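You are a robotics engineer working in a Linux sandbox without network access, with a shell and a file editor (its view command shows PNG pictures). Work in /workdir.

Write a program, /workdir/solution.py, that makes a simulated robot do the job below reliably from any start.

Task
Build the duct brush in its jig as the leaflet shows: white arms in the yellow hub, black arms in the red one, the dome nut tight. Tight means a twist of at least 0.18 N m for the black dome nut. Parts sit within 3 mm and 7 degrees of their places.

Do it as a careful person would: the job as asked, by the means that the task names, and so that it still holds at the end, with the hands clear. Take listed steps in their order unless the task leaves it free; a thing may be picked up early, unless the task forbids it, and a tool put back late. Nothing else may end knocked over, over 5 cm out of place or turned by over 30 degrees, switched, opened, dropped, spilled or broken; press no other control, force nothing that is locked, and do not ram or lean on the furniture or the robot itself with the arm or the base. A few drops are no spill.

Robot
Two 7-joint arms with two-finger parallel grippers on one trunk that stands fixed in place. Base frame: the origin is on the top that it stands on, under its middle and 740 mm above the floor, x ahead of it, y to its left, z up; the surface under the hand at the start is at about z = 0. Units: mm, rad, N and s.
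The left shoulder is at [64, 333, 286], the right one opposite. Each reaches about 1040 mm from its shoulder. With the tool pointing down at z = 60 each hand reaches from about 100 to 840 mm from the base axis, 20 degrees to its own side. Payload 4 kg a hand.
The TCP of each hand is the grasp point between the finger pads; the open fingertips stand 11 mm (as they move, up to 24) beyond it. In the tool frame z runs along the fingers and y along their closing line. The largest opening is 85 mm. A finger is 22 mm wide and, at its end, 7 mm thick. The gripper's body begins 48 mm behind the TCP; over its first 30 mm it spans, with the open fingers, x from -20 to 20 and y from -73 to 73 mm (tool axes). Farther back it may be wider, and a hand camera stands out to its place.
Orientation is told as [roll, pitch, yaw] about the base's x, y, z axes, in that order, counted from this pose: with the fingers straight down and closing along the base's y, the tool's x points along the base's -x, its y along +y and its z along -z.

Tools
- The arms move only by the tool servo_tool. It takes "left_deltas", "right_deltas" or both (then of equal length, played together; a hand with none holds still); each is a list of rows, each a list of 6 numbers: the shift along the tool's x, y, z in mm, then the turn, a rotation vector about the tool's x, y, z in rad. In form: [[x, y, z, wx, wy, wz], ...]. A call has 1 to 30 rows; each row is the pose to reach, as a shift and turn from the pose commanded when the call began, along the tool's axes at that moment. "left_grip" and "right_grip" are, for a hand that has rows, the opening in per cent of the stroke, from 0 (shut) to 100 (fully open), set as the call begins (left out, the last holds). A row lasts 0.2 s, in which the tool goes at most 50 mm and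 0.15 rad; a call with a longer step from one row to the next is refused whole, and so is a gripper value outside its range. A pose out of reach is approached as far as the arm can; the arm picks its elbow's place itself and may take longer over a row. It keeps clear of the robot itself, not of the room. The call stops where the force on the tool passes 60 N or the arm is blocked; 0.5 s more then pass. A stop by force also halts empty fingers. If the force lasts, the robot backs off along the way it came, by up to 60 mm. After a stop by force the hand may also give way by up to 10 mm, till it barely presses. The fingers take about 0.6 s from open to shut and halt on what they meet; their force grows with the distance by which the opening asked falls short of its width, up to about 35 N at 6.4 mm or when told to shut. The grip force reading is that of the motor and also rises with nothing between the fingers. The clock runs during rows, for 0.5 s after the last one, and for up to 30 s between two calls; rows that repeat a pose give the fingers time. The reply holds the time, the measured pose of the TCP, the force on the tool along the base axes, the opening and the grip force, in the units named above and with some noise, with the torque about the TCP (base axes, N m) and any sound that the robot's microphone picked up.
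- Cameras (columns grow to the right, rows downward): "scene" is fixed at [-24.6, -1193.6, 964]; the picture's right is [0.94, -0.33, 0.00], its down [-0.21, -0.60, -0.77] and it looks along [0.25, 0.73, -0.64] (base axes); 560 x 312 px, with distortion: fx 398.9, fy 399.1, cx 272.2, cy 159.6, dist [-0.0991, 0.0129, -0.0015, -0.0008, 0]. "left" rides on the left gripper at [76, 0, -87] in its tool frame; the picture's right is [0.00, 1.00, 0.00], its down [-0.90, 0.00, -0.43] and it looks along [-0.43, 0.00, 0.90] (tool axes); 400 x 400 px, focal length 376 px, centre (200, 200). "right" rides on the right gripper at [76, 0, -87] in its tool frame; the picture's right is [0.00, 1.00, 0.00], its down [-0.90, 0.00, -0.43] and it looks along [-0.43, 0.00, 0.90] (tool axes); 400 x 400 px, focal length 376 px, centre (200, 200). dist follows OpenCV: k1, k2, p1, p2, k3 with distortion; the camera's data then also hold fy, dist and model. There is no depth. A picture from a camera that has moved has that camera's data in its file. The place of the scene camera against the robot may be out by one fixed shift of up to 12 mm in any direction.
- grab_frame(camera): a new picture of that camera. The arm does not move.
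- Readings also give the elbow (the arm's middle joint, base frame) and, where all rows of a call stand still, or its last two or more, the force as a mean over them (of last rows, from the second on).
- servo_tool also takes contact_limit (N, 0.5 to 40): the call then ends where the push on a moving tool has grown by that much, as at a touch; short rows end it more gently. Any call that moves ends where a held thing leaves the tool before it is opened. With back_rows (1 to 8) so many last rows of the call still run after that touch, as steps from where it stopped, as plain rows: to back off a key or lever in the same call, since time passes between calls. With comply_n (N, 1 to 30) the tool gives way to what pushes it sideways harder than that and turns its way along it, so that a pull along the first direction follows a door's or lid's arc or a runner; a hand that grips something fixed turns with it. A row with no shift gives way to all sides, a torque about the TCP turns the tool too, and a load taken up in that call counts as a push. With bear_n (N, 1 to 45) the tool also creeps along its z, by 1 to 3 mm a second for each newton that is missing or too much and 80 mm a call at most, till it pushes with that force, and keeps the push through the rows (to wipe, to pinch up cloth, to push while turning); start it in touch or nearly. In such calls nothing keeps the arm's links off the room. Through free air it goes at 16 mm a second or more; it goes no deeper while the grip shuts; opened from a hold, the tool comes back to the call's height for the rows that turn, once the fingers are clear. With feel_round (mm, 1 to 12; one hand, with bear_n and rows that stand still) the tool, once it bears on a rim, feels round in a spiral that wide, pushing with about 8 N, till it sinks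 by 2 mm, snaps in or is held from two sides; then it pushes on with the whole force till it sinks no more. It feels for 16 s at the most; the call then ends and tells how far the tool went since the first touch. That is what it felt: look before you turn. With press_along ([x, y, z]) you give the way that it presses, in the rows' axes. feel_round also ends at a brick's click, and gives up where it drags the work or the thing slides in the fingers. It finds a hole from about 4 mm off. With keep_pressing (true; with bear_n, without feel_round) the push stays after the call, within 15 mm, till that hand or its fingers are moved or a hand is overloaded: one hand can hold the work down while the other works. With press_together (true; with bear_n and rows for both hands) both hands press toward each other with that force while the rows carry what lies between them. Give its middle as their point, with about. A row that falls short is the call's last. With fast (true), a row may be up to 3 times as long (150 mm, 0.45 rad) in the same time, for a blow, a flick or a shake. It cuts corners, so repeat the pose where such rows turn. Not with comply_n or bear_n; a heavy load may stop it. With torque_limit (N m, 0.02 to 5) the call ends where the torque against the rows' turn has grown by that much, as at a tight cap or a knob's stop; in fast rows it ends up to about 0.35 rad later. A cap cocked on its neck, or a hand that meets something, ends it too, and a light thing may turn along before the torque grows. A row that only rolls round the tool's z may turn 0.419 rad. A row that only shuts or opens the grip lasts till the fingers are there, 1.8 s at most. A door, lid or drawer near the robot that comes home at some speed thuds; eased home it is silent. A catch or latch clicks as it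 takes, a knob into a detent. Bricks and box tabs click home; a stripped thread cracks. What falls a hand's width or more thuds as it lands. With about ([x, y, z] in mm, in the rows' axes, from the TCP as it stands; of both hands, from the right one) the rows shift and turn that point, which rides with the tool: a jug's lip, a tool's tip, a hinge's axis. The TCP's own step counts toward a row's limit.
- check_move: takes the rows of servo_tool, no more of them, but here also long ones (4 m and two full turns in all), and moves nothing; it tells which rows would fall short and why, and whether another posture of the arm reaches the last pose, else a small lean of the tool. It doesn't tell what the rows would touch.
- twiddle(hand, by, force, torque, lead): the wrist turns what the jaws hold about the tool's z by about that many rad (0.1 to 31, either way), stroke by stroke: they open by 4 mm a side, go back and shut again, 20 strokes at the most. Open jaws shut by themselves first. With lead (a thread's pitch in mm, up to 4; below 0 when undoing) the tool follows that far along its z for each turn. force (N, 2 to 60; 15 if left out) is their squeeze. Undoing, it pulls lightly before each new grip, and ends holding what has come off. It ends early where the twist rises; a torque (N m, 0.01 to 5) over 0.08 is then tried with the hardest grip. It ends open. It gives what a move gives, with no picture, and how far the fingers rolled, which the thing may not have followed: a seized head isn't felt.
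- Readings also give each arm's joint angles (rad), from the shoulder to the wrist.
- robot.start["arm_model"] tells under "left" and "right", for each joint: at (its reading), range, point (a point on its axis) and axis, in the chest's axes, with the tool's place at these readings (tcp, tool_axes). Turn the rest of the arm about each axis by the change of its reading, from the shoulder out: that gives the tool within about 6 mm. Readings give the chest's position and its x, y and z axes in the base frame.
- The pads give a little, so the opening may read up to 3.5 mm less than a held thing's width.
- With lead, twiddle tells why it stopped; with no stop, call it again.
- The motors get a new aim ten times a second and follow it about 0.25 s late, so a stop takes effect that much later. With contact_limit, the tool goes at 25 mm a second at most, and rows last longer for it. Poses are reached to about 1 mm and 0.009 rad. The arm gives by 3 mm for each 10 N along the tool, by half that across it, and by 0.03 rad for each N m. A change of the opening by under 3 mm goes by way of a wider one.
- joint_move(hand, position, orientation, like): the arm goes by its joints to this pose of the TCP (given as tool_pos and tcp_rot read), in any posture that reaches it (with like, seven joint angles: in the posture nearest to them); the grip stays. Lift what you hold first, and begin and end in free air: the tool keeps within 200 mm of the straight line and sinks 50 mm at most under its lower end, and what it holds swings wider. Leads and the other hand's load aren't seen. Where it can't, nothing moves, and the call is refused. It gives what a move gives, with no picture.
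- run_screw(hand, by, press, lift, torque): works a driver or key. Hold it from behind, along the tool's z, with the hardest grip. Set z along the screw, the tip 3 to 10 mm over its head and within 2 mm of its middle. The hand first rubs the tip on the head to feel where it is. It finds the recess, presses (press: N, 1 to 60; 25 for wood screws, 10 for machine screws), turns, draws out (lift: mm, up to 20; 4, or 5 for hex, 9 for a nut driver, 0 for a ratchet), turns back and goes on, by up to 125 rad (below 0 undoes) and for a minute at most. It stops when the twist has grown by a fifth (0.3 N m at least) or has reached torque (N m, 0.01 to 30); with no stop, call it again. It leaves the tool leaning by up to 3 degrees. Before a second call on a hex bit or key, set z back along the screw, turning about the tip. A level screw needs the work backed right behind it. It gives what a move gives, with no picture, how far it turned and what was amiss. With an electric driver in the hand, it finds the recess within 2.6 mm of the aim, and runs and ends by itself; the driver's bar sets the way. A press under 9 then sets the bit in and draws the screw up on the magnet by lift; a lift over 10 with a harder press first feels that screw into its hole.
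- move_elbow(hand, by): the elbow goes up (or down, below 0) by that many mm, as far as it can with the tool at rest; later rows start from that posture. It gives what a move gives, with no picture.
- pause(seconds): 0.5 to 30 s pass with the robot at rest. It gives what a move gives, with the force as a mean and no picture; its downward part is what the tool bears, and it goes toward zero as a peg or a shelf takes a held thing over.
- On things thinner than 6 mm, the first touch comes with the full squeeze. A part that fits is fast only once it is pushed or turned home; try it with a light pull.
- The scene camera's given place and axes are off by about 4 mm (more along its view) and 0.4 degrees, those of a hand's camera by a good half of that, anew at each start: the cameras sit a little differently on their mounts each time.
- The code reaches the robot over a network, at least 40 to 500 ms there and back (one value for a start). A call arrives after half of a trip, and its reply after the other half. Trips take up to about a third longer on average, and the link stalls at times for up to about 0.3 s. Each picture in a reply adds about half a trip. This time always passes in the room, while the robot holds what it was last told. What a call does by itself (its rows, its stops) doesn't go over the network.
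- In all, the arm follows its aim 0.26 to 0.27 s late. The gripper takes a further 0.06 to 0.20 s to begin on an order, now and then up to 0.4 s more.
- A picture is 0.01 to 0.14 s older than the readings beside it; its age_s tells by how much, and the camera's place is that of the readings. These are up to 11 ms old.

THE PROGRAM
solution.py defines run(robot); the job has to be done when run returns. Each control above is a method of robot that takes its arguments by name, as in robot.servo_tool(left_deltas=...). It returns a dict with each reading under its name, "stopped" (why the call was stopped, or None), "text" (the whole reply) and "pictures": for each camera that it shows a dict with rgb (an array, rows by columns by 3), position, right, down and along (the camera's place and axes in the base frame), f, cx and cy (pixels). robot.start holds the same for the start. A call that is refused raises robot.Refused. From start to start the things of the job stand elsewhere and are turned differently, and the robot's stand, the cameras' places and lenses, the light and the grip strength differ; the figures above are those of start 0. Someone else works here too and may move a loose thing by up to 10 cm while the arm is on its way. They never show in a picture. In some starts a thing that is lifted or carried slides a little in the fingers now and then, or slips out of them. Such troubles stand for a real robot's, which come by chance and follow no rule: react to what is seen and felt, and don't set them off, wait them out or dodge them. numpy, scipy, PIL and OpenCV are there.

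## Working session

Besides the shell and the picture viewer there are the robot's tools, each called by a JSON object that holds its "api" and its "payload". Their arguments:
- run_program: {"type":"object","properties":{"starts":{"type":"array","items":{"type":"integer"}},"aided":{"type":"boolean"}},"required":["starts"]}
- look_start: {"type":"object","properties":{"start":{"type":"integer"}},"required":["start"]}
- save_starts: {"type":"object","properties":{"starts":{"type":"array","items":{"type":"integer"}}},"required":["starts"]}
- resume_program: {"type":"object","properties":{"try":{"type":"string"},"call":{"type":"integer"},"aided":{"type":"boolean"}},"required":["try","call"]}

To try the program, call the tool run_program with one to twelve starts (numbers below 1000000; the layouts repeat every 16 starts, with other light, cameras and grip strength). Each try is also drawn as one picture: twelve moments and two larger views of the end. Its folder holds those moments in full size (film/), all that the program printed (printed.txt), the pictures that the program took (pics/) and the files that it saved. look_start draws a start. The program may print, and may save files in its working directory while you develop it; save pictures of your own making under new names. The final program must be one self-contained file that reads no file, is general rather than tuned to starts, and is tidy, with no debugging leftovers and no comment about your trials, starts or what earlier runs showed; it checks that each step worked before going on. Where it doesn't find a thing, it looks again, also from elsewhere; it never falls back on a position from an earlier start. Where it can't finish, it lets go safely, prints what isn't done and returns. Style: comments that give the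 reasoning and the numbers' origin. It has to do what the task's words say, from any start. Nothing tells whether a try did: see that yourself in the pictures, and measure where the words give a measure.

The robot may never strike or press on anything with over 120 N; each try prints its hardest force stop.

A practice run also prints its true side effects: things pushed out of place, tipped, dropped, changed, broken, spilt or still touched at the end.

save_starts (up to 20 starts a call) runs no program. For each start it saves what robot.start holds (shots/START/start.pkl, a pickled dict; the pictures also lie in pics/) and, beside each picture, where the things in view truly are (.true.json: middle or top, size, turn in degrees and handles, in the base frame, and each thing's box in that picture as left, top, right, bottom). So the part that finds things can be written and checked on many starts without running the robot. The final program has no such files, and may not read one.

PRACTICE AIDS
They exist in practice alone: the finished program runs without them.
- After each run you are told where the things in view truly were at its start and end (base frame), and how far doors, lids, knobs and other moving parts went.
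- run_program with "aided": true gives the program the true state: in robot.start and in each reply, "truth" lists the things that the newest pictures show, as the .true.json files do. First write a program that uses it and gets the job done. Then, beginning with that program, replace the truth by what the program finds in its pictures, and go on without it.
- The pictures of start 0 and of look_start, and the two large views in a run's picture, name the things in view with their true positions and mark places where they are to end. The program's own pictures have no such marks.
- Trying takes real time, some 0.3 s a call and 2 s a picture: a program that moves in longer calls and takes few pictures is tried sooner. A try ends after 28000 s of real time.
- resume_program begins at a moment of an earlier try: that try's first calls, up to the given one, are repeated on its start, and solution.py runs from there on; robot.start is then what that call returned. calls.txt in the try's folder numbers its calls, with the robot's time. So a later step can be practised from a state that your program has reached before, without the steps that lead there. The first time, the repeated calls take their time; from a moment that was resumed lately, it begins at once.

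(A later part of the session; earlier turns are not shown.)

```bash
cd /workdir && cat src/p3.py
```

```text
# ---------------------------------------------------------------- measuring parts
# A part is measured by laying the outlines of its pieces on the edges in the pictures. An outline is
# (corners, map, sharp, covers): the map is higher inside than outside (None: any edge will do), a sharp
# outline is finished on the plain colour edge, and covers are pieces that can hide it.

def hub_outlines(kind):
    return [(SOLIDS[kind][0], kind, True, []), (ring(48.7, 15.7), None, True, [])] + [
        (apply(pocket, box((-8.2, 8.2), (-6.2, 6.2), [11.7])), 'dark', True, [SOLIDS[kind][1]])
        for pocket in POCKETS[kind]]


def arm_outlines(kind, up):
    """The bristles, and the block's face that looks up; its edges are bevelled by 0.8 mm."""
    spans, axis = [(-7.7, 7.7), (-5.6, 5.6), (0.4, 23.6)], np.abs(up).argmax()
    spans[axis] = [((-7.4, 7.4), (-5.4, 5.4), (0.7, 23.3))[axis][int(up[axis] > 0)]]
    # Black bristles thin out against the table, and look 1.5 mm shorter than they are.
    fuzz = BRISTLES if kind == 'white' else apply(WIRE, ring(10, 23, 80, n=16))
    return [(box(*spans), 'white', True, [BRISTLES]), (fuzz, kind + ' fuzz', False, [BLOCK])]


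def outlines(part):
    kind, solids = part.kind, SOLIDS[part.kind]
    if kind == 'jig':
        return [(solids[0], 'blue', False, []), (ring(65, 15, n=64), None, True, []),
                (ring(20, 42), None, True, []), (hexagon(42, across=12.1), 'dark', True, [])]
    if kind in HUBS:
        return hub_outlines(kind)
    if kind in ARMS:
        return arm_outlines(kind, part.pose[2, :3])
    if kind == 'disc':
        return [(solids[0], 'grey', True, []), (ring(12.8, 16.8), None, True, []), (ring(7.5, 16.5), None, True, [])]
    if kind == 'nut':       # its silhouette is much the same however it lies; the seam below the dome tells
        return [(DOME, 'black', True, []), (ring(15.4, 14.2), 'seam', False, [])]
    stub, flange, shaft, neck = solids
    if part.upright:        # the upright shaft mirrors the table; only flange and thread stand out
        return [(ring(15.8, 26.6), 'white', True, [shaft, neck]), (ring(3.9, 102, 114.5, n=12), 'white', True, [])]
    return [(stub, 'white', False, [flange]), (flange, 'white', False, [stub, shaft]),
            (shaft, 'white', False, [flange, neck]), (neck, 'white', True, [shaft])]


def hull(view, points):
    """The corners on a piece's outline in a picture, their pixels, and the outward normals of its sides."""
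    pixels = view.project(points)
    order = cv2.convexHull(np.float32(pixels), returnPoints=False)[:, 0]
    sides = np.roll(pixels[order], -1, 0) - pixels[order]
    return order, pixels[order], sides[:, ::-1] * [1, -1] / (norm(sides)[:, None] + 1e-9)


def trace(view, pose, outline, covers=()):
    """Points every few pixels along what shows of an outline: in the part's frame, as pixels, and their normals."""
    corners = outline[0]
    order, pixels, normals = hull(view, apply(pose, corners))
    lengths = norm(np.roll(pixels, -1, 0) - pixels)
    ends = np.cumsum(lengths)
    marks = np.arange(1.5, ends[-1], max(3., ends[-1] / 90))
    side = np.searchsorted(ends, marks)
    back = ((ends[side] - marks) / lengths[side])[:, None]
    points = corners[order[side]] * back + corners[np.roll(order, -1)[side]] * (1 - back)
    pixels, normals = view.project(apply(pose, points)), normals[side]
    keep = view.shows(pixels) & view.shows(pixels + 2 * normals)
    if outline[1] == 'seam':        # it runs round the part, and shows on the near side
        sight = apply(inv(pose), view.pose[:3, 3]) - points
        keep &= (sight * points)[:, :2].sum(1) > 0.25 * norm(sight) * norm(points[:, :2])
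    for cover in [apply(pose, piece) for piece in outline[3]] + list(covers):
        _, rim, outward = hull(view, cover)
        keep &= ((pixels[:, None] - rim) * outward).sum(-1).max(1) > 2
    return points[keep], pixels[keep], normals[keep]


def edge_profile(view, name, pixels, normals, offsets):
    """How strong an edge (about 0 to 1) lies at each offset along each normal."""
    along = normals[:, None, ::-1] * [1, -1]
    spots = pixels[:, None] + offsets[:, None] * normals[:, None]
    image = view.rgb if name is None else view.maps[name]
    span = 2.5 if name and 'fuzz' in name else {None: 0.8, 'seam': 0.3}.get(name, 1.3)
    inner, outer = (sum(view.sample(image, spots + s * span * normals[:, None] + k * along) for k in (-1, 0, 1)) / 3
                    for s in (-1, 1))
    return norm(inner - outer) * 2.5 if name is None else (inner + outer) / 2 if name == 'seam' else (inner - outer) * 1.6


def match_edges(view, pose, lines, radius, covers):
    """Outline points with the edge found near each: points, edge pixels, normals, weights, outline numbers."""
    found = []
    for number, outline in enumerate(lines):
        _, name, sharp, _ = outline
        if name is None and radius > 4:
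            continue
        points, pixels, normals = trace(view, pose, outline, covers)
        if not len(points):
            continue
        offsets = np.arange(-radius - 1, radius + 1.01, 0.5 if radius > 3 else 0.25)
        strength = edge_profile(view, None if sharp and radius <= 2 else name, pixels, normals, offsets)
        middle = strength[:, 1:-1]
        peaks = (middle >= strength[:, :-2]) & (middle >= strength[:, 2:])
        pull = np.minimum(middle, 1 + middle / 20) * peaks * np.exp(-0.7 * (offsets[1:-1] / radius) ** 2)
        best = pull.argmax(1)
        rows = np.arange(len(best))
        weights = ramp(middle[rows, best] * peaks[rows, best], 0.08, 0.4) * (0.5 if 'fuzz' in str(name) else 1.)
        found.append((points, pixels + offsets[best + 1, None] * normals, normals, weights, np.full(len(best), number)))
    return [np.concatenate(column) for column in zip(*found)]


# How far a pose may stray from its guess: x, y, z in mm, then turns about them, in the part's frame.
LOOSE = np.array([20, 20, 20, 0.3, 0.3, 0.3])
LEVEL = np.array([20, 20, 20, 1e-4, 1e-4, 0.3])
ON_TABLE = np.array([20, 20, 0.5, 1e-4, 1e-4, 0.3])


def fit(part, views, play=LOOSE, radii=(10, 6, 3, 2, 1.5), covers=(), lines=None, pivot=None, mount=None):
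    """The part moved onto its edges in the views; its support is the share of outline that found them.

    The play counts from the pivot, a pose in the part's frame (else from the middle of the outlines).
    Given a mount (a list with one pose), the camera's error on its mount is fitted as well.
    """
    lines = lines or outlines(part)
    pivot = shift(*np.vstack([line[0] for line in lines]).mean(0)) if pivot is None else pivot
    spread = np.r_[play, [3, 3, 3, 0.01, 0.01, 0.01] if mount else []]      # the mount's, as the task gives it
    x = np.zeros(len(spread))
    if mount:
        x[6:] = np.r_[mount[0][:3, 3], rotvec(mount[0])] / spread[6:]

    def unpack(x):
        step = x * spread
        pose = part.pose @ pivot @ shift(*step[:3]) @ turn(*step[3:6]) @ inv(pivot)
        return pose, shift(*step[6:9]) @ turn(*step[9:]) if mount else None

    def errors(x):
        pose, error = unpack(x)
        return np.concatenate([((view.project(apply(pose, m[0]), view.told @ error if mount else None) - m[1])
                                * m[2]).sum(1) for view, m in matches])

    result = Part(part.kind, part.pose)
    for radius in radii:
        matches = [(view, m) for view in views if (m := match_edges(view, result.pose, lines, radius, covers))]
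        if not matches:
            return result
        weights = np.concatenate([m[3] for _, m in matches])
        for _ in range(4):      # Gauss-Newton; edges far from their outline count less and less
            off = errors(x)
            slopes = np.stack([(errors(x + 1e-3 * unit) - off) / 1e-3 for unit in np.eye(len(x))], 1)
            w = 0.3 * weights / (1 + (off / (0.4 * radius)) ** 2)       # neighbouring points err alike
            x = x - np.linalg.solve(slopes.T @ (w[:, None] * slopes) + np.eye(len(x)), slopes.T @ (w * off) + x)
        result.pose, error = unpack(x)
        if mount:
            mount[0] = error
            for view in views:
                view.place(error)
    numbers = np.concatenate([m[4] for _, m in matches])
    soft = np.array(['fuzz' in str(line[1]) for line in lines])[numbers]
    good = np.minimum(weights * (1 + soft), 1) * (np.abs(errors(x)) < np.where(soft, 2.5, 1.))
    result.support = np.mean([good[numbers == n].mean() for n in np.unique(numbers)])
    return result


def best_spin(part, views, lines, covers=()):
    """The part turned about its axis so that these outlines, which repeat every 60 degrees, lie on edges."""
    angles = np.radians(np.arange(-30, 30, 2.))
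    scores = np.zeros(len(angles))
    for i, angle in enumerate(angles):
        for view in views:
            for outline in lines:
                _, pixels, normals = trace(view, part.pose @ turn(z=angle), outline, covers)
                if len(pixels):
                    scores[i] += edge_profile(view, outline[1], pixels, normals, np.zeros(1)).clip(0, 1).sum()
    return Part(part.kind, part.pose @ turn(z=angles[ndimage.gaussian_filter1d(scores, 1, mode='wrap').argmax()]))


def arbor_spin(part, views):
    """The upright arbor turned so that the six edges of its shaft and taper lie on the faint lines between its faces."""
    angles = np.radians(np.arange(0, 360, 2.))
    heights = np.arange(29., 87., 1.)
    radii = np.interp(heights, [82.5, 88], [6.85, 4.3])
    scores = np.zeros(len(angles))
    for view in views:
        eye = apply(inv(part.pose), view.pose[:3, 3])
        facing = np.cos(angles - np.arctan2(eye[1], eye[0]))
        pixels = view.project(apply(part.pose, np.stack(np.broadcast_arrays(
            np.cos(angles)[:, None] * radii, np.sin(angles)[:, None] * radii, heights), -1)))
        along = pixels[:, -8] - pixels[:, 0]
        across = (along[:, ::-1] * [1, -1] / norm(along)[:, None])[:, None] * 0.8
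        step = view.sample(view.rgb, pixels + across) - view.sample(view.rgb, pixels - across)
        strength = np.sqrt(norm(ndimage.uniform_filter1d(step, 7, axis=1))).mean(1)
        # Only edges well inside the silhouette tell the turn; the silhouette itself hardly changes.
        weight = ramp(facing, 0.45, 0.65)
        scores += weight * (strength - np.average(strength, weights=weight))
    scores = ndimage.gaussian_filter1d(scores.reshape(6, -1).sum(0), 1, mode='wrap')
    return Part('arbor', part.pose @ turn(z=angles[scores.argmax()] - PI / 6))


def levelled(part, views, doubt):
    """A part whose lean is within the doubt of its measure is taken to stand flat."""
    if lean(part.pose) > doubt:
        return part
    middle = Part(part.kind, shift()).middle
    flat = shift(*part.middle) @ turn(z=heading(part.pose)) @ shift(*-middle)
    return fit(Part(part.kind, flat), views, LEVEL, (4, 2, 1.5))


def measure(guess, views, covers=()):
    """A part's pose from close views, in whichever of its ways of lying fits best."""
    kind = guess.kind
    if kind == 'jig' or kind in HUBS:
        lines, play = outlines(guess), ON_TABLE if kind == 'jig' else LOOSE
        keyed = 3 if kind == 'jig' else 2
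        part = fit(guess, views, play * [1, 1, 1, 1, 1, 1e-3], (16, 8, 4, 3), covers, lines[:keyed])
        return fit(best_spin(part, views, lines[keyed:], covers), views, play, (5, 3, 2, 1.5), covers)
    if kind == 'disc':
        return fit(guess, views, LOOSE * [1, 1, 1, 1, 1, 1e-3], (16, 8, 4, 3, 2, 1.5), covers)
    if kind == 'arbor' and guess.upright:
        part = fit(guess, views, LEVEL * [1, 1, 1, 1, 1, 1e-3])
        part.pose = arbor_spin(part, views).pose
        return part
    if kind == 'arbor':
        return fit(guess, views, [20, 20, 20, 0.04, 0.1, 1e-4])
    if kind == 'nut':
        # It may lean on an edge, or rest anywhere between its side and its crown; in doubt, it stands flat.
        nut = fit(guess, views, LEVEL * [1, 1, 1, 1, 1, 1e-3], (16, 10, 6, 3, 2, 1.5), covers)
        ways = [shift(), turn(x=PI)] + [turn(z=k * PI / 4) @ turn(y=tilt) for k in range(8) for tilt in (0.5, 1.7, 2.5)]
        fits = [fit(Part(kind, shift(*guess.middle) @ way @ shift(z=-16)), views, LOOSE * [1, 1, 1, 1, 1, 1e-3], covers=covers)
                for way in ways]
        return max([nut] + [part for part in fits if part.solids()[0][:, 2].min() > -3],
                   key=lambda part: part.support + 0.1 * (part is nut))
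    # An arm stands on its block, or lies on either side, the bristles lifting its tip by 14 degrees.
    ways = [shift()] + [turn(y=-0.24) @ shift(z=7.5) @ turn(x=side * PI / 2) @ shift(z=-18) for side in (1, -1)]
    fits = [fit(Part(kind, guess.pose @ way), views, [20, 20, 20, 0.06, 0.3, 0.3]) for way in ways]
    return levelled(max(fits, key=lambda part: part.support), views, 0.075)


# The map in which each kind of part shows.
COLOURS = dict(jig='blue', arbor='white', yellow='yellow', red='red', white='white', black='black', disc='grey', nut='black')


def carve(colour, views, grid, levels, known):
    """For each spot in space, the views that show this colour there less twice those that do not.

    A view has no say where a known part stands before the spot, or shows the same colour behind it.
    """
    votes = np.zeros((len(levels), *grid.blank().shape), np.float32)
    pieces = [(piece, np.inf if COLOURS[part.kind] == colour else piece[:, 2].max()) for part in known for piece in part.solids()]
    for view in views:
        vote = (3 * ramp(blur(view.maps[colour], 1.5), 0.15, 0.55) - 2) * view.free
        for i in range(len(levels))[::-1]:
            vote *= view.beside([piece for piece, top in pieces if levels[i] < top <= np.r_[levels, np.inf][i + 1]], 2)
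            votes[i] += grid.lay(view, vote, levels[i])
    for i, z in enumerate(levels):
        for piece, _ in pieces:
            if piece[:, 2].min() + 2 < z < piece[:, 2].max() - 2:
                votes[i][grid.footprint(piece)] = -2
    return votes


def spot_astray(kind, views, around, known):
    """A part at any height and slant within 190 mm of a point, apart from the known ones; or None."""
    grid, levels = Grid(around[:2] - 190, around[:2] + 190, 3.), np.arange(0., 160, 3)
    votes = carve(COLOURS[kind], views, grid, levels, known).clip(-2, 3)
    cloud = np.argwhere(ndimage.gaussian_filter(votes, 1) > 0.8)[:, ::-1] * 3. + [*grid.low, 0]
    if not len(cloud):
        return None
    # Poses are drawn at random, then ever closer round the best, for the most votes on the part's largest piece.
    piece = SOLIDS[kind][dict(white=1, black=1, arbor=2).get(kind, 0)]
    random, centre = np.random.default_rng(0), piece.mean(0)
    a, b = (piece[random.integers(len(piece), size=150)] - centre for _ in range(2))
    body = 0.9 * (a + (b - a) * random.random((150, 1)))
    places, turns = cloud[random.integers(len(cloud), size=3000)], Rotation.random(3000, random)
    for spread in 0.7 ** np.arange(9):
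        cells = (np.einsum('nij,kj->ink', turns.as_matrix(), body) + (places - [*grid.low, 0]).T[..., None]) / 3
        scores = ndimage.map_coordinates(votes, cells[::-1], order=1, cval=-2).mean(1)
        best = np.argsort(-scores)[:60].repeat(30)
        pose = shift(*places[best[0]]) @ turn(*turns[best[0]].as_rotvec())
        places = places[best] + random.normal(0, 8 * spread, (len(best), 3))
        turns = Rotation.from_rotvec(random.normal(0, 0.4 * spread, (len(best), 3))) * turns[best]
    if scores.max() < 0.4:
        return None
    # That leaves open which way round it lies, which the edges have to tell.
    covers = [piece for part in known for piece in part.solids() if piece[:, 2].mean() > pose[2, 3]]
    if kind == 'nut':
        return measure(Part(kind, shift(*pose[:3, 3] - centre)), views, covers)
    if kind in ARMS:
        ways = [pose @ turn(z=end) @ turn(x=k * PI / 4) for end, k in product((0, PI), range(8))]
    elif kind == 'arbor':
        ways = [pose @ turn(x=end) for end in (0, PI)]
    else:
        ways = [shift(*pose[:3, 3]) @ turn(z=k * PI / 4) @ turn(y=tilt) for k, tilt in product(range(8), (0.2, 0.6))]
        return max((measure(Part(kind, way @ shift(*-centre)), views, covers) for way in ways), key=lambda part: part.support)
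    fits = [fit(Part(kind, way @ shift(*-centre)), views, [4, 2, 2, 0.1, 0.03, 0.03], covers=covers, pivot=shift(*centre))
            for way in ways]
    return max(fits, key=lambda part: part.support)


# ---------------------------------------------------------------- the bench

def square(grid, size):
    return np.ones((int(size / grid.cell) | 1,) * 2, np.uint8)


def solid_blocks(grid, mask, size):
    """What is left of a mask where squares of this size fit in, once its holes are filled."""
    return cv2.morphologyEx(np.uint8(ndimage.binary_fill_holes(mask)), cv2.MORPH_OPEN, square(grid, size)) > 0


def table_edges(grid, views):
    """The table's front, right and left edge, as far as it has been seen."""
    maps, seen = grid.mosaic(views, ('green', 'light'), 0.)
    xs, ys = (grid.low[i] + grid.cell * np.flatnonzero((maps['green'] > 0.5).sum(i) * grid.cell > 60) for i in (0, 1))
    if not len(xs) or not len(ys):
        raise Trouble('the pictures show no table')
    # The floor is green too, but darker by 0.45 or more (log); no other step of over 0.16 runs the table's whole depth.
    x, y = grid.xy[0, :, 0], grid.xy[:, 0, 1]
    light = ndimage.uniform_filter1d(np.log(maps['light'] + 0.05), 9, axis=1)
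    step = (np.roll(light, 3, 0) - np.roll(light, -3, 0)) * np.roll(seen, 3, 0) * np.roll(seen, -3, 0)
    drops = y[np.percentile(step[:, (x > 40) & (x < 500)] * np.sign(y)[:, None], 25, axis=1) > 0.3]
    return xs[-1], max([ys[0], *drops[drops < 0]]), min([ys[-1], *drops[drops > 0]])


class Bench:
    """The walls and the height of all that stands on the table, other than the parts."""

    def __init__(self, shoulders):
        """Until it has been seen, the table is taken to be full, and a wall to stand right by the left arm."""
        self.grid, self.shoulders = Grid((-60, -900), (860, 900), 2.), shoulders
        self.walls = [680., -2000., 442.]       # front, right, left
        self.height = np.float32(np.interp(self.grid.xy[..., 0], [560, 700], [170, 330]))
        self.table = self.open = None

    def learn(self, views):
        grid = self.grid
        x, y = grid.xy[..., 0], grid.xy[..., 1]
        maps, seen = grid.mosaic(views, ('wood', 'white', 'ground'), 5.)
        front, right, left = table_edges(grid, views)
        self.table = (x < front) & (y > right) & (y < left)

        def walled(beyond):     # walls are white; an edge that was not seen counts as one
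            strip = seen & (beyond > 15) & (beyond < 60)
            return strip.sum() < 200 or maps['white'][strip].mean() > 0.5
        self.walls = [front, right if walled(right - y) else -2000., left if walled(y - left) else 2000.]

        self.height = grid.blank()
        boards = cv2.morphologyEx(np.uint8((maps['wood'] > 0.5) & self.table), cv2.MORPH_OPEN, square(grid, 14))
        for contour in cv2.findContours(boards, cv2.RETR_EXTERNAL, cv2.CHAIN_APPROX_SIMPLE)[0]:
            if cv2.contourArea(contour) * grid.cell ** 2 > 150 ** 2:
                self.add_board(cv2.boxPoints(cv2.minAreaRect(contour)) * grid.cell + grid.low, (left + right) / 2)

        # The basket shows sharply on the level of its rim, 105 mm; the cloth in it may stand higher.
        back = self.table & (x > 300)
        tall = solid_blocks(grid, (grid.mosaic(views, ('ground',), 105.)[0]['ground'] < 0.7) & back, 140)
        self.height[tall] = 108
        self.height[ndimage.binary_erosion(tall, iterations=15)] = 135
        # The white leaflet leans back by 40 degrees, up to 300 mm; its foot lies 16 mm before its white face.
        white = blur(maps['white'], 20) > 0.55 * blur(np.float32(seen & (maps['ground'] < 0.7)), 20)
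        leaflet = solid_blocks(grid, (tall | (maps['ground'] < 0.7)) & back & white, 100)
        if leaflet.any():
            foot = np.percentile(x[leaflet], 2) - 16
            under = (x > foot) & (y > y[leaflet].min() - 20) & (y < y[leaflet].max() + 4)
            self.height[under] = np.minimum(25 + 1.3 * (x[under] - foot), 330)
        # The arms' own bases and the trunk between them, with the distance that the robot keeps from them.
        for spot, radius in [(s[:2], 56) for s in self.shoulders] + [((0, 0), 75)]:
            self.height[norm(grid.xy - spot) < radius] = 340
        self.open = self.table & (self.height < 35) & (x > 70)

    def add_board(self, corners, middle):
        """A board is 9 mm thick, with a rail along its inner edge; the left one also bears the arbor's holder."""
        side = np.sign(corners[:, 1].mean() - middle)
        inner = corners[np.argsort(side * corners[:, 1])[:2]]
        near, far = inner[np.argsort(inner[:, 0])]
        frame = shift(*far) @ turn(z=np.arctan2(*(far - near)[::-1]))
        pieces = [(np.c_[corners, np.zeros(4)], 9.5),
                  (apply(frame, box((-270, -8), (side * 17, side * 41), [0])), 16.5)]
        if side > 0:
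            pieces.append((apply(frame @ shift(-56, 198), ring(18, 0)), 30))
        for piece, top in pieces:
            self.height[self.grid.footprint(piece)] = top

    def search(self, views, wanted, loose, built, around=None):
        """Finds the wanted parts (kind: count), all over the table or around a point, leaving aside the known ones."""
        if around is None:
            grid = Grid(self.grid.xy[self.table].min(0), self.grid.xy[self.table].max(0), 2.)
        else:
            grid = Grid(around[:2] - 190, around[:2] + 190, 1.5)
        maps, _ = grid.mosaic(views, MOSAIC_MAPS, MOSAIC_LEVEL, [piece for part in built for piece in part.solids()])
        free = self.grid.at(self.open, grid.xy)
        for part in loose:
            for piece in part.solids():
                free &= ~grid.footprint(piece, 4)
        for image in maps.values():
            image *= free
        return find(grid, maps, wanted, free if around is None else free * (1 - norm(grid.xy - around[:2]) / 600))
```

```bash
cd /workdir && cat src/p4.py src/p5.py
```

```text
# ---------------------------------------------------------------- keeping clear

# Room to keep, sideways and above: for a grasp in a tight place, for an easy one, and on the way.
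TIGHT, EASY, WIDE = (2, 1), (8, 1), (15, 12)
ELBOW_RADIUS, WRIST_RADIUS = 66., 58.


def skin(piece):
    """Points all over an eight-cornered piece, 6 mm apart on small ones."""
    points = piece.reshape(2, 2, 2, 3)
    for axis in range(3):
        a, b = np.take(points, [0], axis), np.take(points, [-1], axis)
        steps = np.linspace(0, 1, min(int(norm(b - a).max() / 6) + 2, 8))
        points = np.concatenate([a + (b - a) * s for s in steps], axis)
    inner = np.zeros(points.shape[:3], bool)
    inner[1:-1, 1:-1, 1:-1] = True
    return points[~inner]


@cache
def gripper(*openings):
    """Points on the gripper, in the tool's frame, with the fingers at each of these openings."""
    return np.vstack([skin(piece) for piece in BODY_PIECES + sum((finger_pieces(w) for w in openings), [])])


class Room:
    """What a hand has to keep clear of: the walls, and one height for each spot of the table."""

    def __init__(self, bench, pieces):
        self.grid, self.walls, self.height = bench.grid, bench.walls, bench.height.copy()
        for piece in pieces:
            under = self.grid.footprint(piece)
            self.height[under] = np.maximum(self.height[under], piece[:, 2].max())
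        self.widened = {}

    def tops(self, side):
        """The greatest height within this distance of each spot."""
        if side not in self.widened:
            size = 2 * round(side / self.grid.cell) + 1
            self.widened[side] = cv2.dilate(self.height, cv2.getStructuringElement(cv2.MORPH_ELLIPSE, (size, size)))
        return self.widened[side]

    def inside(self, points, side):
        front, right, left = self.walls
        return points[:, 0].max() < front - side and right + side < points[:, 1].min() and points[:, 1].max() < left - side

    def clear(self, points, margin):
        side, above = margin
        return self.inside(points, side) and (points[:, 2] > self.grid.at(self.tops(side), points) + above).all()

    def admits(self, hand, T, shape, margin):
        """Whether the arm can take this pose with this shape, given in the tool's frame."""
        if hand.slack(T) < 0.05:
            return False
        # The arm's links stay above all things but the walls.
        elbow, wrist, _ = hand.chain(hand.joints(T))
        return (self.inside(elbow[None], ELBOW_RADIUS + 14) and self.inside(wrist[None], WRIST_RADIUS + margin[0] / 2)
                and self.clear(apply(T, shape), margin))

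    def passes(self, hand, poses, shape, margin):
        for A, B in zip(poses, poses[1:]):
            far, angle = gap(A, B)
            n = int((far + 100 * angle) / 20) + 1
            if not all(self.admits(hand, between(A, B, (i + 1) / n), shape, margin) for i in range(n)):
                return False
        return True

    def route(self, hand, goal, shape, inward):
        """The lowest way to a pose, or None: straight up, so far towards the table's middle, across, and back down."""
        start = hand.aim
        for level in np.arange(min(start[2, 3], goal[2, 3]), 700, 25):
            above = [shift(z=max(0, level - T[2, 3])) @ T for T in (start, goal)]
            ways = [np.array([380, 0]) - T[:2, 3] for T in above]
            inner = [shift(*way * min(1, inward / (norm(way) + 1))) @ T for way, T in zip(ways, above)]
            if not all(self.admits(hand, T, shape, WIDE) for T in inner):
                continue
            across = hand.path(*inner)
            if self.passes(hand, [inner[0], *across], shape, WIDE) and all(
                    self.passes(hand, ends, shape, (0, WIDE[1])) for ends in zip(above, inner)):
                # The arm follows late; a pose given twice keeps it from cutting that corner.
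                return [above[0], inner[0], *across, above[1], above[1], goal]
        return None

    def viewpoints(self, hand, targets, distances, slants):
        """The poses from which the camera has all these points in free sight, aimed at their middle."""
        poses = []
        for distance, slant, k in product(distances, slants, range(12)):
            T = aiming(np.mean(targets, 0), distance, k * PI / 6, slant)
            sight = np.concatenate([np.linspace(target, apply(T, CAMERA), 30)[4:] for target in targets])
            if T[0, 3] > 100 and hand.slack(T) > 0.15 and self.admits(hand, T, gripper(85), WIDE) and self.clear(sight, TIGHT):
                poses.append(T)
        return poses


UPRIGHT_SLANT = np.arcsin(-GAZE[0])     # the camera's slant when the fingers point straight down


def aiming(target, distance, azimuth, slant):
    """The tool's pose for a look at a point, towards the azimuth and slanted from the vertical."""
    return shift(*target) @ turn(z=azimuth) @ turn(y=UPRIGHT_SLANT - slant) @ DOWN @ shift(*-CAMERA - distance * GAZE)


# ---------------------------------------------------------------- grasps

class Grasp:
    """A way to hold a part. A plain one is fit to build the part in; any other only gets it out of an awkward place."""

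    def __init__(self, tips, width, plain, cost):
        self.pose = tips @ DOWN @ shift(z=-fingertip(width))       # the tool in the part's frame
        self.width, self.plain, self.cost = width, plain, cost


# The width to grip, the height of the fingertips, and how often the grip repeats round the part. Arbor and
# hubs are held on their flats; the fingertips stay 2 to 3 mm above the pockets, the plates and the disc.
GRIPS = dict(jig=(41, 24, 12), arbor=(12, 60, 6), yellow=(24, 18.5, 6), red=(24, 18.5, 6),
             white=(12, 14.5, 2), black=(12, 14.5, 2), disc=(26, 7, 12), nut=(31.4, 4, 12))


@cache
def grasps(kind):
    width, tips, count = GRIPS[kind]
    spins = [turn(z=2 * PI * k / count + (PI / 6 if count == 6 else 0)) for k in range(count)]
    found = [Grasp(shift(z=tips) @ spin, width, True, 0.) for spin in spins]
    if kind == 'arbor':     # a slanted hand holds it lower down, near its centre of mass
        found += [Grasp(shift(z=46) @ spin @ turn(y=pitch) @ shift(z=-4), width, True, 1.5 + abs(pitch))
                  for spin, pitch in product(spins, (-0.8, -0.55, -0.3, 0.3, 0.55, 0.8))]
        return found + [Grasp(shift(z=42) @ spin @ turn(y=pitch) @ shift(z=-7), width, False, 1.)
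                        for spin, pitch in product(spins, (-PI / 2, PI / 2))]
    # A finger is 22 mm wide: slanted, its corner reaches lower than its middle.
    found += [Grasp(shift(z=tips + 11 * np.sin(abs(pitch))) @ spin @ turn(y=pitch), width, False, abs(pitch))
              for spin, pitch in product(spins, (-0.8, -0.55, -0.3, 0.3, 0.55, 0.8))]
    if kind in ARMS:        # by the bristles, from any side; best by their middle, and square to the wire
        for (x, pitch), k, spin, past in product([*product((36, 60, 76), (-0.5, 0, 0.5)), (70, 1), (76, 1.4)],
                                                 range(24), spins, (7, 3)):
            tips = shift(x, 0, 18) @ turn(x=k * PI / 12) @ turn(y=pitch) @ spin @ shift(z=-past)
            found.append(Grasp(tips, 24., False, 1.7 + abs(pitch) - past / 10 + abs(x - 60) / 30))
        found += [Grasp(shift(z=12) @ turn(y=pitch) @ spin @ shift(z=-2), width, False, 2.5)      # by the block's back or foot
                  for pitch, spin in product((-1.2, -1.7, -2.2, -2.7, PI), spins)]
    if kind == 'nut':       # by its skirt, from the side or from below
        found += [Grasp(shift(z=9) @ spin @ turn(y=pitch) @ shift(z=-past), width, False, 1.)
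                  for spin, (pitch, past) in product(spins, ((-PI / 2, 7), (PI / 2, 7), (PI, 9), (PI - 0.3, 7), (PI + 0.3, 7)))]
    return found


def side_by_side(first, second):
    """Whether a second hand can reach in and take this grasp while the first one holds."""
    holder = cKDTree(apply(first.pose, gripper(first.width, first.width + 16)))
    taker = gripper(second.width, second.width + 18)
    return all(holder.query(apply(second.pose @ shift(z=-back), taker))[0].min() > 4 for back in (0, 15, 30))


# ---------------------------------------------------------------- moving about

# Joint angles that keep an idle arm high above the table and out of the other one's way.
PARKED = np.array([0.1, 0.05, 0, 0.8, 0, 1.8, 0])
OPEN = 85.


class Workplace:
    """The two hands, what is known of the table, and moves that keep clear of it all."""

    def __init__(self, robot):
        self.link = Link(robot)
        self.hands = [Hand(self.link, name) for name in ('left', 'right')]
        self.bench = Bench([hand.shoulder for hand in self.hands])
        self.loose, self.built = [], []

    def other(self, hand):
        return self.hands[hand is self.hands[0]]

    def room(self, without=(), extra=()):
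        return Room(self.bench, [piece for part in self.loose + self.built if part not in without
                                 for piece in part.solids()] + list(extra))

    def steer(self, hand, goal, opening=None, then=()):
        """Takes a hand to a pose from which it can go on through the poses then; returns False if there is no way."""
        other = self.other(hand)
        extra = [] if other.parked else BODY_PIECES + finger_pieces(other.width)
        if other.part:
            extra = extra + Part(other.part.kind, other.hold).solids()
        room = self.room(extra=[apply(other.pose, piece) for piece in extra])
        shape = gripper(round(hand.width), round(opening or hand.width))
        if hand.part:
            shape = np.vstack([shape, Part(hand.part.kind, hand.hold).bulk()])
        for inward in (0, 60, 150):
            route = room.route(hand, goal, shape, inward)
            # Within 300 mm of the line between the shoulders the arm may meet the trunk or the other arm.
            if route and (min(T[0, 3] for T in route) > 300 or hand.can_follow(route + list(then))):
                hand.parked = False
                hand.trail.append([hand.aim, *route])
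                if opening and opening > hand.width + 3 and gap(hand.aim, route[0])[0] > 1:
                    hand.go(route[0])       # the fingers open only once they are clear
                self.drive(hand, route, then, opening if opening and abs(opening - hand.width) > 3 else None)
                return True
        return False

    def drive(self, hand, route, then=(), opening=None):
        """Follows a route. The elbow wanders sideways as the tool moves; it is set back before it comes near a wall."""
        room, least, most = Room(self.bench, []), 1, len(route) - 2      # only between these is the hand in free air
        while route:
            safe = [room.inside(elbow[None], ELBOW_RADIUS + 9) for elbow in hand.elbows([*route, *then])]
            count = len(route) if all(safe) else np.clip(safe.index(False) - 1, least, most)
            hand.go(*route[:count], grip=opening)
            route, least, most = route[count:], 2, len(route)
            if route:       # with the upper arm upright, a joint move on the spot changes nothing
                hand.swing(route[0] if len(route) > 1 else hand.aim)

    def park(self, hand):
        if hand.parked:
            return
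        while not self.steer(hand, hand.chain(PARKED)[2]):
            if not hand.trail:
                raise Trouble(f'the {hand.name} hand has no clear way up')
            self.drive(hand, hand.trail.pop()[::-1])
        self.straighten(hand)
        hand.parked, hand.trail = True, []

    def gets_to(self, hand, goal, opening=None, then=()):
        if not self.other(hand).part:
            self.park(self.other(hand))
        return self.steer(hand, goal, opening, then)

    def travel(self, hand, goal, opening=None):
        if not self.gets_to(hand, goal, opening):
            raise Trouble(f'the {hand.name} hand has no clear way')

    @staticmethod
    def straighten(hand):
        """Sets the elbow back before its wander uses up the room that the other joints have to their stops."""
        if abs(hand.read('joint angles')[2]) > 0.4:
            hand.swing(hand.aim)

    def get_ready(self):
        """Takes both arms from their first postures to the parked one."""
        for hand in self.hands:
            hand.move(shift(z=max(0, 340 - hand.aim[2, 3])) @ hand.aim, grip=OPEN)
        for hand in self.hands[::-1]:
            hand.swing(hand.chain(PARKED)[2])
            hand.parked = True


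# ---------------------------------------------------------------- looking

# The leaflet's steps.
ORDER = ['arbor', 'yellow', *['white'] * 6, 'red', *['black'] * 6, 'disc', 'nut']
FOUND = 0.42        # the least support of a part that is really there


def upright_pivot(part):
    """The pose in a part's frame that lies in its middle, with the base's axes."""
    return inv(part.pose) @ shift(*part.middle)


class Watcher(Workplace):
    """Finds the parts and follows the work with the hand cameras."""

    def snap(self, hand):
        return View(*hand.shot(), hand.cast, hand.mount)

    def overview(self):
        """Pictures of the whole table from 480 mm, as (hand, shot): rows of two, outward as far as the table goes."""
        shots = []
        for hand in sorted(self.hands, key=lambda hand: hand.parked):
            rows, mine = [110., 330.], []
            while rows:
                y = rows.pop(0)
                for x, slant in ((230, 0.3), (520, 0.))[::1 if len(mine) % 4 else -1]:
                    self.travel(hand, aiming((x, hand.side * y, 0), 480 / np.cos(slant), PI, slant), OPEN)
                    mine.append(hand.shot())
                if not rows:
                    if hand.mount is None:
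                        hand.cast = colour_cast([shot[0] for shot in mine])
                    views = [View(*shot, hand.cast, hand.mount) for shot in mine]
                    edge = table_edges(self.bench.grid, views)[2 if hand.side > 0 else 1] * hand.side
                    if edge > y + 200:
                        rows.append(min(y + 220, edge - 130))
                        if hand.side > 0:
                            self.bench.walls[2] = max(self.bench.walls[2], edge)
            shots += [(hand, shot) for shot in mine]
        return shots

    def first_survey(self):
        shots = self.overview()
        views = [View(*shot, hand.cast, None) for hand, shot in shots]
        self.bench.learn(views)
        self.list_parts(views)
        if not self.built:
            raise Trouble('the jig is not to be seen')
        for hand in sorted(self.hands, key=lambda hand: hand.parked):
            self.calibrate(hand)
        for view, (hand, _) in zip(views, shots):
            view.place(hand.mount)
        self.bench.learn(views)
        self.list_parts(views)

    def survey(self):
        self.list_parts([View(*shot, hand.cast, hand.mount) for hand, shot in self.overview()])
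        left = ORDER[len(self.built) - 1:]
        for kind in dict.fromkeys(left):    # what is not on the table may lie on the work or under it
            if sum(part.kind == kind for part in self.loose) < left.count(kind) and self.hunt(part := Part(kind, self.top.pose)):
                self.loose.append(part)

    def list_parts(self, views):
        left = (['jig'] + ORDER)[len(self.built):]
        found = self.bench.search(views, {kind: left.count(kind) for kind in NAMES}, [], self.built)
        self.built += [part for part in found if part.kind == 'jig']
        self.loose = [part for part in found if part.kind != 'jig']

    def calibrate(self, hand):
        """Finds how the camera sits on its mount: only the right way do views of the jig's socket agree.

        They are taken from all round, near and far, and show the socket in different parts of the picture.
        """
        room, jig = self.room(), self.built[0]
        hand.mount, views = None, []
        for k, distance in enumerate((330, 170, 170, 170, 330, 170, 170, 170, 330)):
            target = shift(*jig.pose[:2, 3], 42) @ turn(z=2.7 * k) @ shift(x=0.25 * distance)
            poses = room.viewpoints(hand, [target[:3, 3]], (distance,), (0.3,))
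            if poses and self.gets_to(hand, min(poses, key=lambda T: abs(hand.joints(T)[6] - 0.55 * (k - 4))), OPEN):
                views.append(self.snap(hand))
        seen = self.bench.search(views, {'jig': 1}, [], [], jig.middle)
        if len(views) < 6 or not seen:
            raise Trouble(f'the {hand.name} camera did not get round the jig')
        seen, mount, lines = seen[0], [shift()], outlines(jig)
        seen = fit(seen, views, ON_TABLE * [1, 1, 1, 1, 1, 1e-3], (26, 16, 8, 4), lines=lines[:3], mount=mount)
        seen = fit(best_spin(seen, views, lines[3:]), views, ON_TABLE, (5, 3, 2, 1.5), lines=lines[3:], mount=mount)
        if seen.support < 0.7:
            raise Trouble(f"the {hand.name} camera's views of the jig do not agree")
        hand.mount, jig.pose = mount[0], seen.pose
        self.straighten(hand)

    def look(self, hand, targets, near, distance=190, slants=(0.1, UPRIGHT_SLANT, 0.7)):
        """Two views of these points from 0.55 rad or more apart, as close as may be to the pose near; or none."""
        room, q, views = self.room(), hand.joints(near), []
        wider = (distance, distance + 70), (-0.2, 0.1, 0.3, 0.6, 0.85)
        for hand, choice in ((hand, ((distance,), slants)), (hand, wider), (self.other(hand), wider)):
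            for T in sorted(room.viewpoints(hand, targets, *choice), key=lambda T: norm(hand.joints(T) - q)):
                if all(view.pose[:3, 2] @ T[:3, :3] @ GAZE < np.cos(0.55) for view in views) and self.gets_to(hand, T, OPEN):
                    views.append(self.snap(hand))
                    if len(views) == 2:
                        return views
        return []

    def overlook(self, hand, point):
        """A list with one view from high above, which shows 200 mm all round the point."""
        for slant in (0., 0.25, 0.5):
            poses = self.room().viewpoints(hand, [point + 100 * UP], (320,), (slant,))
            for T in sorted(poses, key=lambda T: norm(hand.joints(T) - hand.joints(hand.aim))):
                if self.gets_to(hand, T, OPEN):
                    return [self.snap(hand)]
        return []

    def locate(self, part, looker):
        """Measures a loose part from close by, following it if it was moved; looker gives the hand and its next pose."""
        last_seen = part.pose
        # After three grasps that came to nothing, it does not lie as these views suggest.
        for _ in range(4 if len(part.tried) < 3 else 0):
            hand, near = looker(part)
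            targets = apply(part.pose, [[0, 0, 20], [80, 0, 20]]) if part.kind in ARMS else [part.middle]
            # The arbor's flats and the nut's dome show best from the side.
            views = self.look(hand, targets, near, **dict(slants=(0.7,)) if part.kind in ('arbor', 'nut') else {})
            if not views:
                break
            wanted = ({part.kind: 1}, [other for other in self.loose if other is not part], self.built, part.middle)
            # The search is for parts on the table; one left on the work is measured where it was last seen.
            seen = ([part] if self.on_work(part) else
                    self.bench.search(views, *wanted) or self.bench.search(views + self.overlook(hand, part.middle), *wanted))
            if not seen:
                break
            centred = norm(seen[0].middle[:2] - part.middle[:2]) < 30
            measured = measure(seen[0], views) if centred else seen[0]
            part.pose = (measured if measured.support > FOUND else seen[0]).pose
            if measured.support > FOUND:
                part.astray = False
                return
            if seen[0] is part:
                break
        part.pose = last_seen
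        if not self.hunt(part):
            self.loose.remove(part)
            raise Trouble(f'the {NAMES[part.kind]} is not where it was')

    def hunt(self, part):
        """Looks from all sides for a part that may lie on or under other things. Returns whether it was found."""
        room, views = Room(self.bench, []), []
        for hand, slant in product(sorted(self.hands, key=lambda hand: hand.parked), (0.7, 0.4, 0.1)):
            poses = room.viewpoints(hand, [[*part.middle[:2], 60]], (340,), (slant,))
            for T in sorted(poses, key=lambda T: hand.joints(T)[6]):
                if all(view.pose[:3, 2] @ T[:3, :3] @ GAZE < np.cos(0.5) for view in views) and self.gets_to(hand, T, OPEN):
                    views.append(self.snap(hand))
        self.follow(views)
        seen = spot_astray(part.kind, views, part.middle, [other for other in self.loose + self.built if other is not part])
        if seen:
            part.pose, part.astray = seen.pose, True
        return seen is not None

    @property
    def top(self):
        """The topmost plate of the work."""
        return [part for part in self.built if part.kind in ('jig', 'disc', *HUBS)][-1]

    def on_work(self, part):
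        return part.pose[2, 3] > 18 and norm(part.middle[:2] - self.top.middle[:2]) < BRUSH_RADIUS

    def covers(self, part):
        """What can hide a built part from above: the arbor, and all that was built in after it."""
        later = self.built[self.built.index(part) + 1:]
        return [piece for other in self.built if other is not part and (other in later or other.kind == 'arbor')
                for piece in other.solids()]

    def follow(self, views, covers=()):
        """Moves the work to where the views show its top plate; the jig is loose, and gives way to a push."""
        top = self.top
        seen = fit(top, views, [10, 10, 1e-3, 1e-4, 1e-4, 0.05 if top.kind in HUBS else 1e-4], (12, 6, 3, 2, 1.5),
                   self.covers(top) + list(covers))
        if seen.support < FOUND:
            return False
        self.carry_work(seen.pose)
        return True

    def look_at_work(self, hand):
        return self.look(hand, [apply(self.top.pose, [0, 0, 30])], hand.aim, 220, (0.15, UPRIGHT_SLANT))

    def find_work(self, hand):
        """Finds the work anew, in case it was moved."""
        top = self.top
        for _ in range(3):
            views = self.overlook(hand, top.middle)
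            grid = Grid(top.middle[:2] - 200, top.middle[:2] + 200, 1.5)
            maps, _ = grid.mosaic(views, MOSAIC_MAPS, top.pose[2, 3] + 12)
            for seen in find(grid, maps, {top.kind: 1}, 1 - norm(grid.xy - top.middle[:2]) / 600):
                self.carry_work(shift(*seen.pose[:2, 3] - top.pose[:2, 3]) @ top.pose)
            views = self.look_at_work(hand)
            seen = measure(top, views, self.covers(top))
            if seen.support > FOUND:
                spin = wrap(heading(seen.pose) - heading(top.pose), PI / 3)
                if top.kind == 'jig' and len(self.built) > 1:       # the arbor hides the socket, and shows the turn
                    spin = wrap(heading(measure(self.built[1], views).pose) - heading(self.built[1].pose), PI / 3)
                return self.carry_work(shift(*seen.pose[:2, 3] - top.pose[:2, 3]) @ top.pose @ turn(z=spin))
        raise Trouble('the work is not where it was')

    def carry_work(self, pose):
        """Notes that the work has moved as a whole, its top plate to this pose."""
        old = self.top.pose
        change = shift(*pose[:2, 3]) @ turn(z=heading(pose) - heading(old)) @ shift(*-old[:2, 3])
        for part in self.built:
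            part.pose = change @ part.pose

    @staticmethod
    def check_hold(hand, view):
        """Measures how the part sits in the fingers; the pads leave it free to slide and to pivot between them."""
        part = Part(hand.part.kind, view.tool @ hand.hold)
        pads = inv(hand.hold) @ shift(z=15)
        if part.kind in ARMS:
            # The block mirrors what lies around it, so any edge has to do, which is found from 2 mm off at most.
            lines = [(box((-7.8, 7.8), (-5.6, 5.6), (0.3, 23.7)), None, True, [BRISTLES])]
            fits = [fit(Part(part.kind, part.pose @ shift(x=x)), [view], [2, 0.3, 1, 0.005, 0.01, 0.005], (4, 4, 2, 1.5),
                        lines=lines, pivot=pads) for x in (0, -3.5, 3.5)]
            seen = max(fits, key=lambda seen: seen.support + 0.3 * (seen is fits[0]))
        else:
            seen = fit(part, [view], [4, 0.5, 2, 0.01, 0.1, 0.04 if part.kind in HUBS else 0.006], (14, 8, 4, 2, 1.5), pivot=pads)
        if seen.support < FOUND:
            raise Trouble(f'the {NAMES[part.kind]} does not sit in the fingers as it should')
        hand.hold = inv(view.tool) @ seen.pose
```

```bash
cd /workdir && cat src/p6.py
```

```text
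# ---------------------------------------------------------------- handling parts

PITCH = 1.25        # of the arbor's M8 thread
TORQUE = 0.3        # N m; well over the 0.18 asked for, as the reading is only good to about 0.03


def run_up(kind):
    """How far back along the fingers a grasp begins: enough to have them above the part."""
    return 70. if kind == 'arbor' else 45.


def from_above(hold):
    return hold[2, 2] < -0.6


class Handler(Watcher):
    """Picks parts up, passes them from hand to hand, and puts them down."""

    def picks(self, part, room, plain):
        """The plain or the other ways to pick a part up, best first, as (hand, grasp, opening)."""
        options = []
        for hand, grasp in product(self.hands, grasps(part.kind)):
            T = part.pose @ grasp.pose
            # A stretched arm must still be able to lift the part over its neighbours.
            if grasp.plain != plain or T[2, 2] > -0.6 or min(hand.slack(T), hand.slack(shift(z=70) @ T)) < 0.1:
                continue
            steps = [T @ shift(z=-s * run_up(part.kind)) for s in (0, 0.3, 0.6, 1)]
            for cost, spare, margin in ((0, 18, EASY), (0.7, 18, TIGHT), (1.5, 9, TIGHT)):
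                shape = gripper(grasp.width, grasp.width + spare)
                if all(room.admits(hand, step, shape, margin) for step in steps):
                    cost += (grasp.cost + 3 * (1 + T[2, 2]) + 2 * max(0, 0.5 - hand.slack(T)) + 0.2 * hand.parked
                             + 0.04 * abs(hand.joints(T)[6]) + abs(T[1, 3] - hand.shoulder[1]) / 1000
                             + 1.5 * part.tried.count((hand, grasp)))
                    options.append((cost, hand, grasp, grasp.width + spare))
                    break
        return [option[1:] for option in sorted(options, key=lambda option: option[0])]

    def looker(self, part):
        """The hand that is likely to pick a part up, and its pose for that."""
        room = self.room([part])
        for hand, grasp, _ in self.picks(part, room, True) or self.picks(part, room, False):
            return hand, part.pose @ grasp.pose
        hand = min(self.hands, key=lambda hand: abs(norm(hand.shoulder[:2] - part.middle[:2]) - 400))
        return hand, hand.chain(PARKED)[2]

    @staticmethod
    def close_on(hand, T, part, grasp):
        """Goes gently to the grasp's pose and shuts the fingers."""
        back = hand.aim
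        if not hand.move(T, step=5, contact_limit=5) and gap(hand.pose, T)[0] > 1.6:
            hand.move(T @ inv(hand.pose) @ hand.aim, contact_limit=5)
        trouble = f'the fingers met something {gap(hand.pose, T)[0]:.0f} mm short of the {NAMES[part.kind]}'
        if gap(hand.pose, T)[0] < 3.5:
            opening = hand.width
            hand.grip(0)
            # The pads give by up to 3.5 mm; a hexagon caught on its corners is up to 3.7 mm wider.
            if abs(hand.width - grasp.width) < 4.5:
                miss = inv(hand.pose) @ T
                hand.part, hand.grasp, hand.hold = part, grasp, shift(miss[0, 3], 0, miss[2, 3]) @ inv(grasp.pose)
                hand.trail = []
                return
            trouble = f'the fingers shut to {hand.width:.0f} mm on the {NAMES[part.kind]}'
            hand.grip(opening)
        hand.move(back, step=15)
        raise Trouble(trouble)

    def reach_for(self, part, hand, grasp, opening):
        """Takes hold of a part where it lies, after a last look from just above it; False if the arm cannot get there."""
        T = part.pose @ grasp.pose
        part.tried.append((hand, grasp))
        if not self.gets_to(hand, T @ shift(z=-run_up(part.kind)), opening, [T]):
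            return False
        if not part.astray:
            seen = fit(part, [self.snap(hand)], [4, 4, 0.2, 1e-3, 1e-3, 0.02], (8, 4, 2, 1.5), pivot=upright_pivot(part))
            if seen.support < FOUND or norm(seen.middle - part.middle) > 5:
                raise Trouble(f'the {NAMES[part.kind]} no longer lies under the hand')
            part.pose = seen.pose
        self.close_on(hand, part.pose @ grasp.pose, part, grasp)
        return True

    def pick(self, part, hand, grasp, opening):
        if not self.reach_for(part, hand, grasp, opening):
            return False
        # A nut that did not run down is still on its thread. Undoing ends with the jaws shut once it is free.
        if part.kind == 'nut' and norm(part.middle[:2] - self.top.middle[:2]) < 8:
            for _ in range(5):
                self.twiddle(hand, -1)
                if hand.width < grasp.width + 3:
                    break
            else:
                self.let_go(hand)
                raise Trouble('the nut does not come off again')
        self.loose.remove(part)
        hand.go(shift(z=25) @ hand.aim, step=7)
        self.still_held(hand)
        return True

    def twiddle(self, hand, way):
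        """Up to 20 strokes of turning the nut on (way 1) or off (way -1). Returns why they ended early."""
        reply = self.link.call('twiddle', hand=hand.name, by=25 * way, lead=PITCH * way, force=15, torque=TORQUE)
        hand.aim = hand.pose
        return reply['stopped'] or ''

    @staticmethod
    def holds(hand):
        return hand.part is not None and hand.width > hand.grasp.width - 5

    def still_held(self, hand):
        if not self.holds(hand):
            raise Trouble(f'the {NAMES[hand.part.kind]} has slipped out of the fingers')

    @staticmethod
    def let_go(hand, spare=16, back=30):
        """Opens the fingers, backs off, and returns the part at the pose in which it was left."""
        part, hand.part, hand.trail = hand.part, None, []
        part.pose = hand.pose @ hand.hold
        hand.grip(hand.grasp.width + spare)
        hand.move(hand.aim @ shift(z=-back), step=10)
        return part

    def meeting(self, giver, first, second, part):
        """The lowest pose in free air at which the giver can offer the part to the other hand, or None."""
        taker = self.other(giver)
        room = self.room([part])
        shapes = [np.vstack([gripper(grasp.width + 18), Part(part.kind, inv(grasp.pose)).bulk()]) for grasp in (first, second)]
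        # Each hand points across from its own side, so that the two arms stay apart.
        turns = []
        for tilt, swing, k in product((0.8, 1.2, PI / 2), (0, -0.4, 0.4), range(12)):
            A = turn(z=swing) @ turn(x=-giver.side * tilt) @ turn(z=k * PI / 6) @ DOWN
            B = A @ inv(first.pose) @ second.pose
            if B[1, 2] * giver.side > 0.5 and B[2, 2] < 0.05:
                turns.append((A, B))
        for z in (110, 170, 230, 290):
            options = []
            for x, y, poses in product((320, 400), (-200, -100, 0, 100, 200), turns):
                poses = [shift(x, y, z) @ T for T in poses]
                slack = min(hand.slack(T) for hand, T in zip((giver, taker), poses))
                if slack > 0.15 and all(room.admits(hand, T @ shift(z=-back), shape, WIDE) for back in (0, 70)
                                        for hand, T, shape in zip((giver, taker), poses, shapes)):
                    options.append((slack, poses[0]))
            if options:
                return max(options, key=lambda option: option[0])[1]
        return None

    def hand_over(self, giver, pose, second):
        taker, part = self.other(giver), giver.part
        self.travel(giver, pose)
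        T = giver.pose @ giver.hold @ second.pose
        self.travel(taker, T @ shift(z=-70), second.width + 18)
        self.still_held(giver)
        self.close_on(taker, T, part, second)
        self.let_go(giver, back=70)
        self.still_held(taker)
        self.park(giver)

    def take(self, part, suits):
        """Gets a part into a hand with a grasp that suits, if need be by way of the other hand. Returns that hand."""
        room, picks = self.room([part]), []
        for plain in (True, False):
            picks += self.picks(part, room, plain)
            for hand, grasp, opening in picks:
                if grasp.plain == plain and suits(hand, grasp) and self.pick(part, hand, grasp, opening):
                    return hand
        for (hand, first, opening), second in product([] if part.astray else picks, grasps(part.kind)):
            if (second.cost == 0 and first.pose[:3, 2] @ second.pose[:3, 2] < 0.4 and side_by_side(first, second)
                    and suits(self.other(hand), second) and (pose := self.meeting(hand, first, second, part)) is not None
                    and self.pick(part, hand, first, opening)):
                self.hand_over(hand, pose, second)
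                return self.other(hand)
        return None

    def brush(self):
        """The room that the finished brush will take."""
        return apply(self.built[0].pose, ring(BRUSH_RADIUS, BRUSH_TOP))

    def free_spot(self, hand, part, hold, near):
        """The tool's pose for putting a part on a flat, open spot close to the pose near, or None.

        Held from above, the part is stood up; else it is laid down as it hangs from a hand that points down.
        Stood there, it can be picked up with a plain grasp, even once the brush is finished.
        """
        room, grid = self.room([part], [self.brush()]), self.bench.grid
        centred = shift(*-Part(part.kind, shift()).middle[:2])
        rest = Part(part.kind, shift() if from_above(hold) else turn(z=-heading(DOWN @ hold)) @ DOWN @ hold)
        rest = shift(*-rest.middle[:2], -rest.bulk()[:, 2].min()) @ rest.pose
        ground = ndimage.binary_erosion(self.bench.open, iterations=14) & (grid.xy[..., 0] > 170)
        spots = grid.xy[::10, ::10][(ground & (room.tops(34) < 10))[::10, ::10]]
        ways = [(norm(xy - near[:2, 3]) + 30 * abs(wrap(k * PI / 6 - heading(near))), xy, k)
                for xy, k in product(spots, range(12))]
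        for _, xy, k in sorted(ways, key=lambda way: way[0]):
            level = grid.at(room.height, xy)
            spot = shift(*xy, level) @ turn(z=k * PI / 6)
            there, T = Part(part.kind, spot @ centred), spot @ rest @ inv(hold)
            if hand.slack(T) < 0.25:
                continue
            under = Part(part.kind, spot @ rest).bulk()
            if (grid.at(ground, under).all() and grid.at(room.tops(30), under).max() < level + 10
                    and grid.at(room.height, under).min() == level == grid.at(room.tops(6), under).max()
                    and room.admits(hand, shift(z=4) @ T, gripper(round(GRIPS[part.kind][0]), 45), (8, 0))
                    and all(any(taker.slack(there.pose @ grasp.pose) > 0.25 and grasp.pose[0, 0] * way > 0
                                for taker, grasp, _ in self.picks(there, room, True)) for way in (1, -1))):
                return T
        return None

    def put_down(self, hand):
        """Puts the held part on a free spot."""
        part = hand.part
        T = self.free_spot(hand, part, hand.hold, hand.pose @ hand.hold)
        if T is None:
            raise Trouble(f'there is no free spot for the {NAMES[part.kind]}')
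        self.travel(hand, shift(z=25) @ T)
        self.still_held(hand)
        hand.move(shift(z=-12) @ T, step=4, contact_limit=4)
        self.loose.append(self.let_go(hand, back=run_up(part.kind)))
        part.tried.clear()

    def set_aside(self, part):
        """Stands a part on a free spot, or at least lays it there."""
        for stand in (True, False):
            hand = self.take(part, lambda hand, grasp: from_above(inv(grasp.pose)) == stand
                             and self.free_spot(hand, part, inv(grasp.pose), part.pose) is not None)
            if hand:
                return self.put_down(hand)
        part.astray = True
        raise Trouble(f'no hand can get at the {NAMES[part.kind]}')
```

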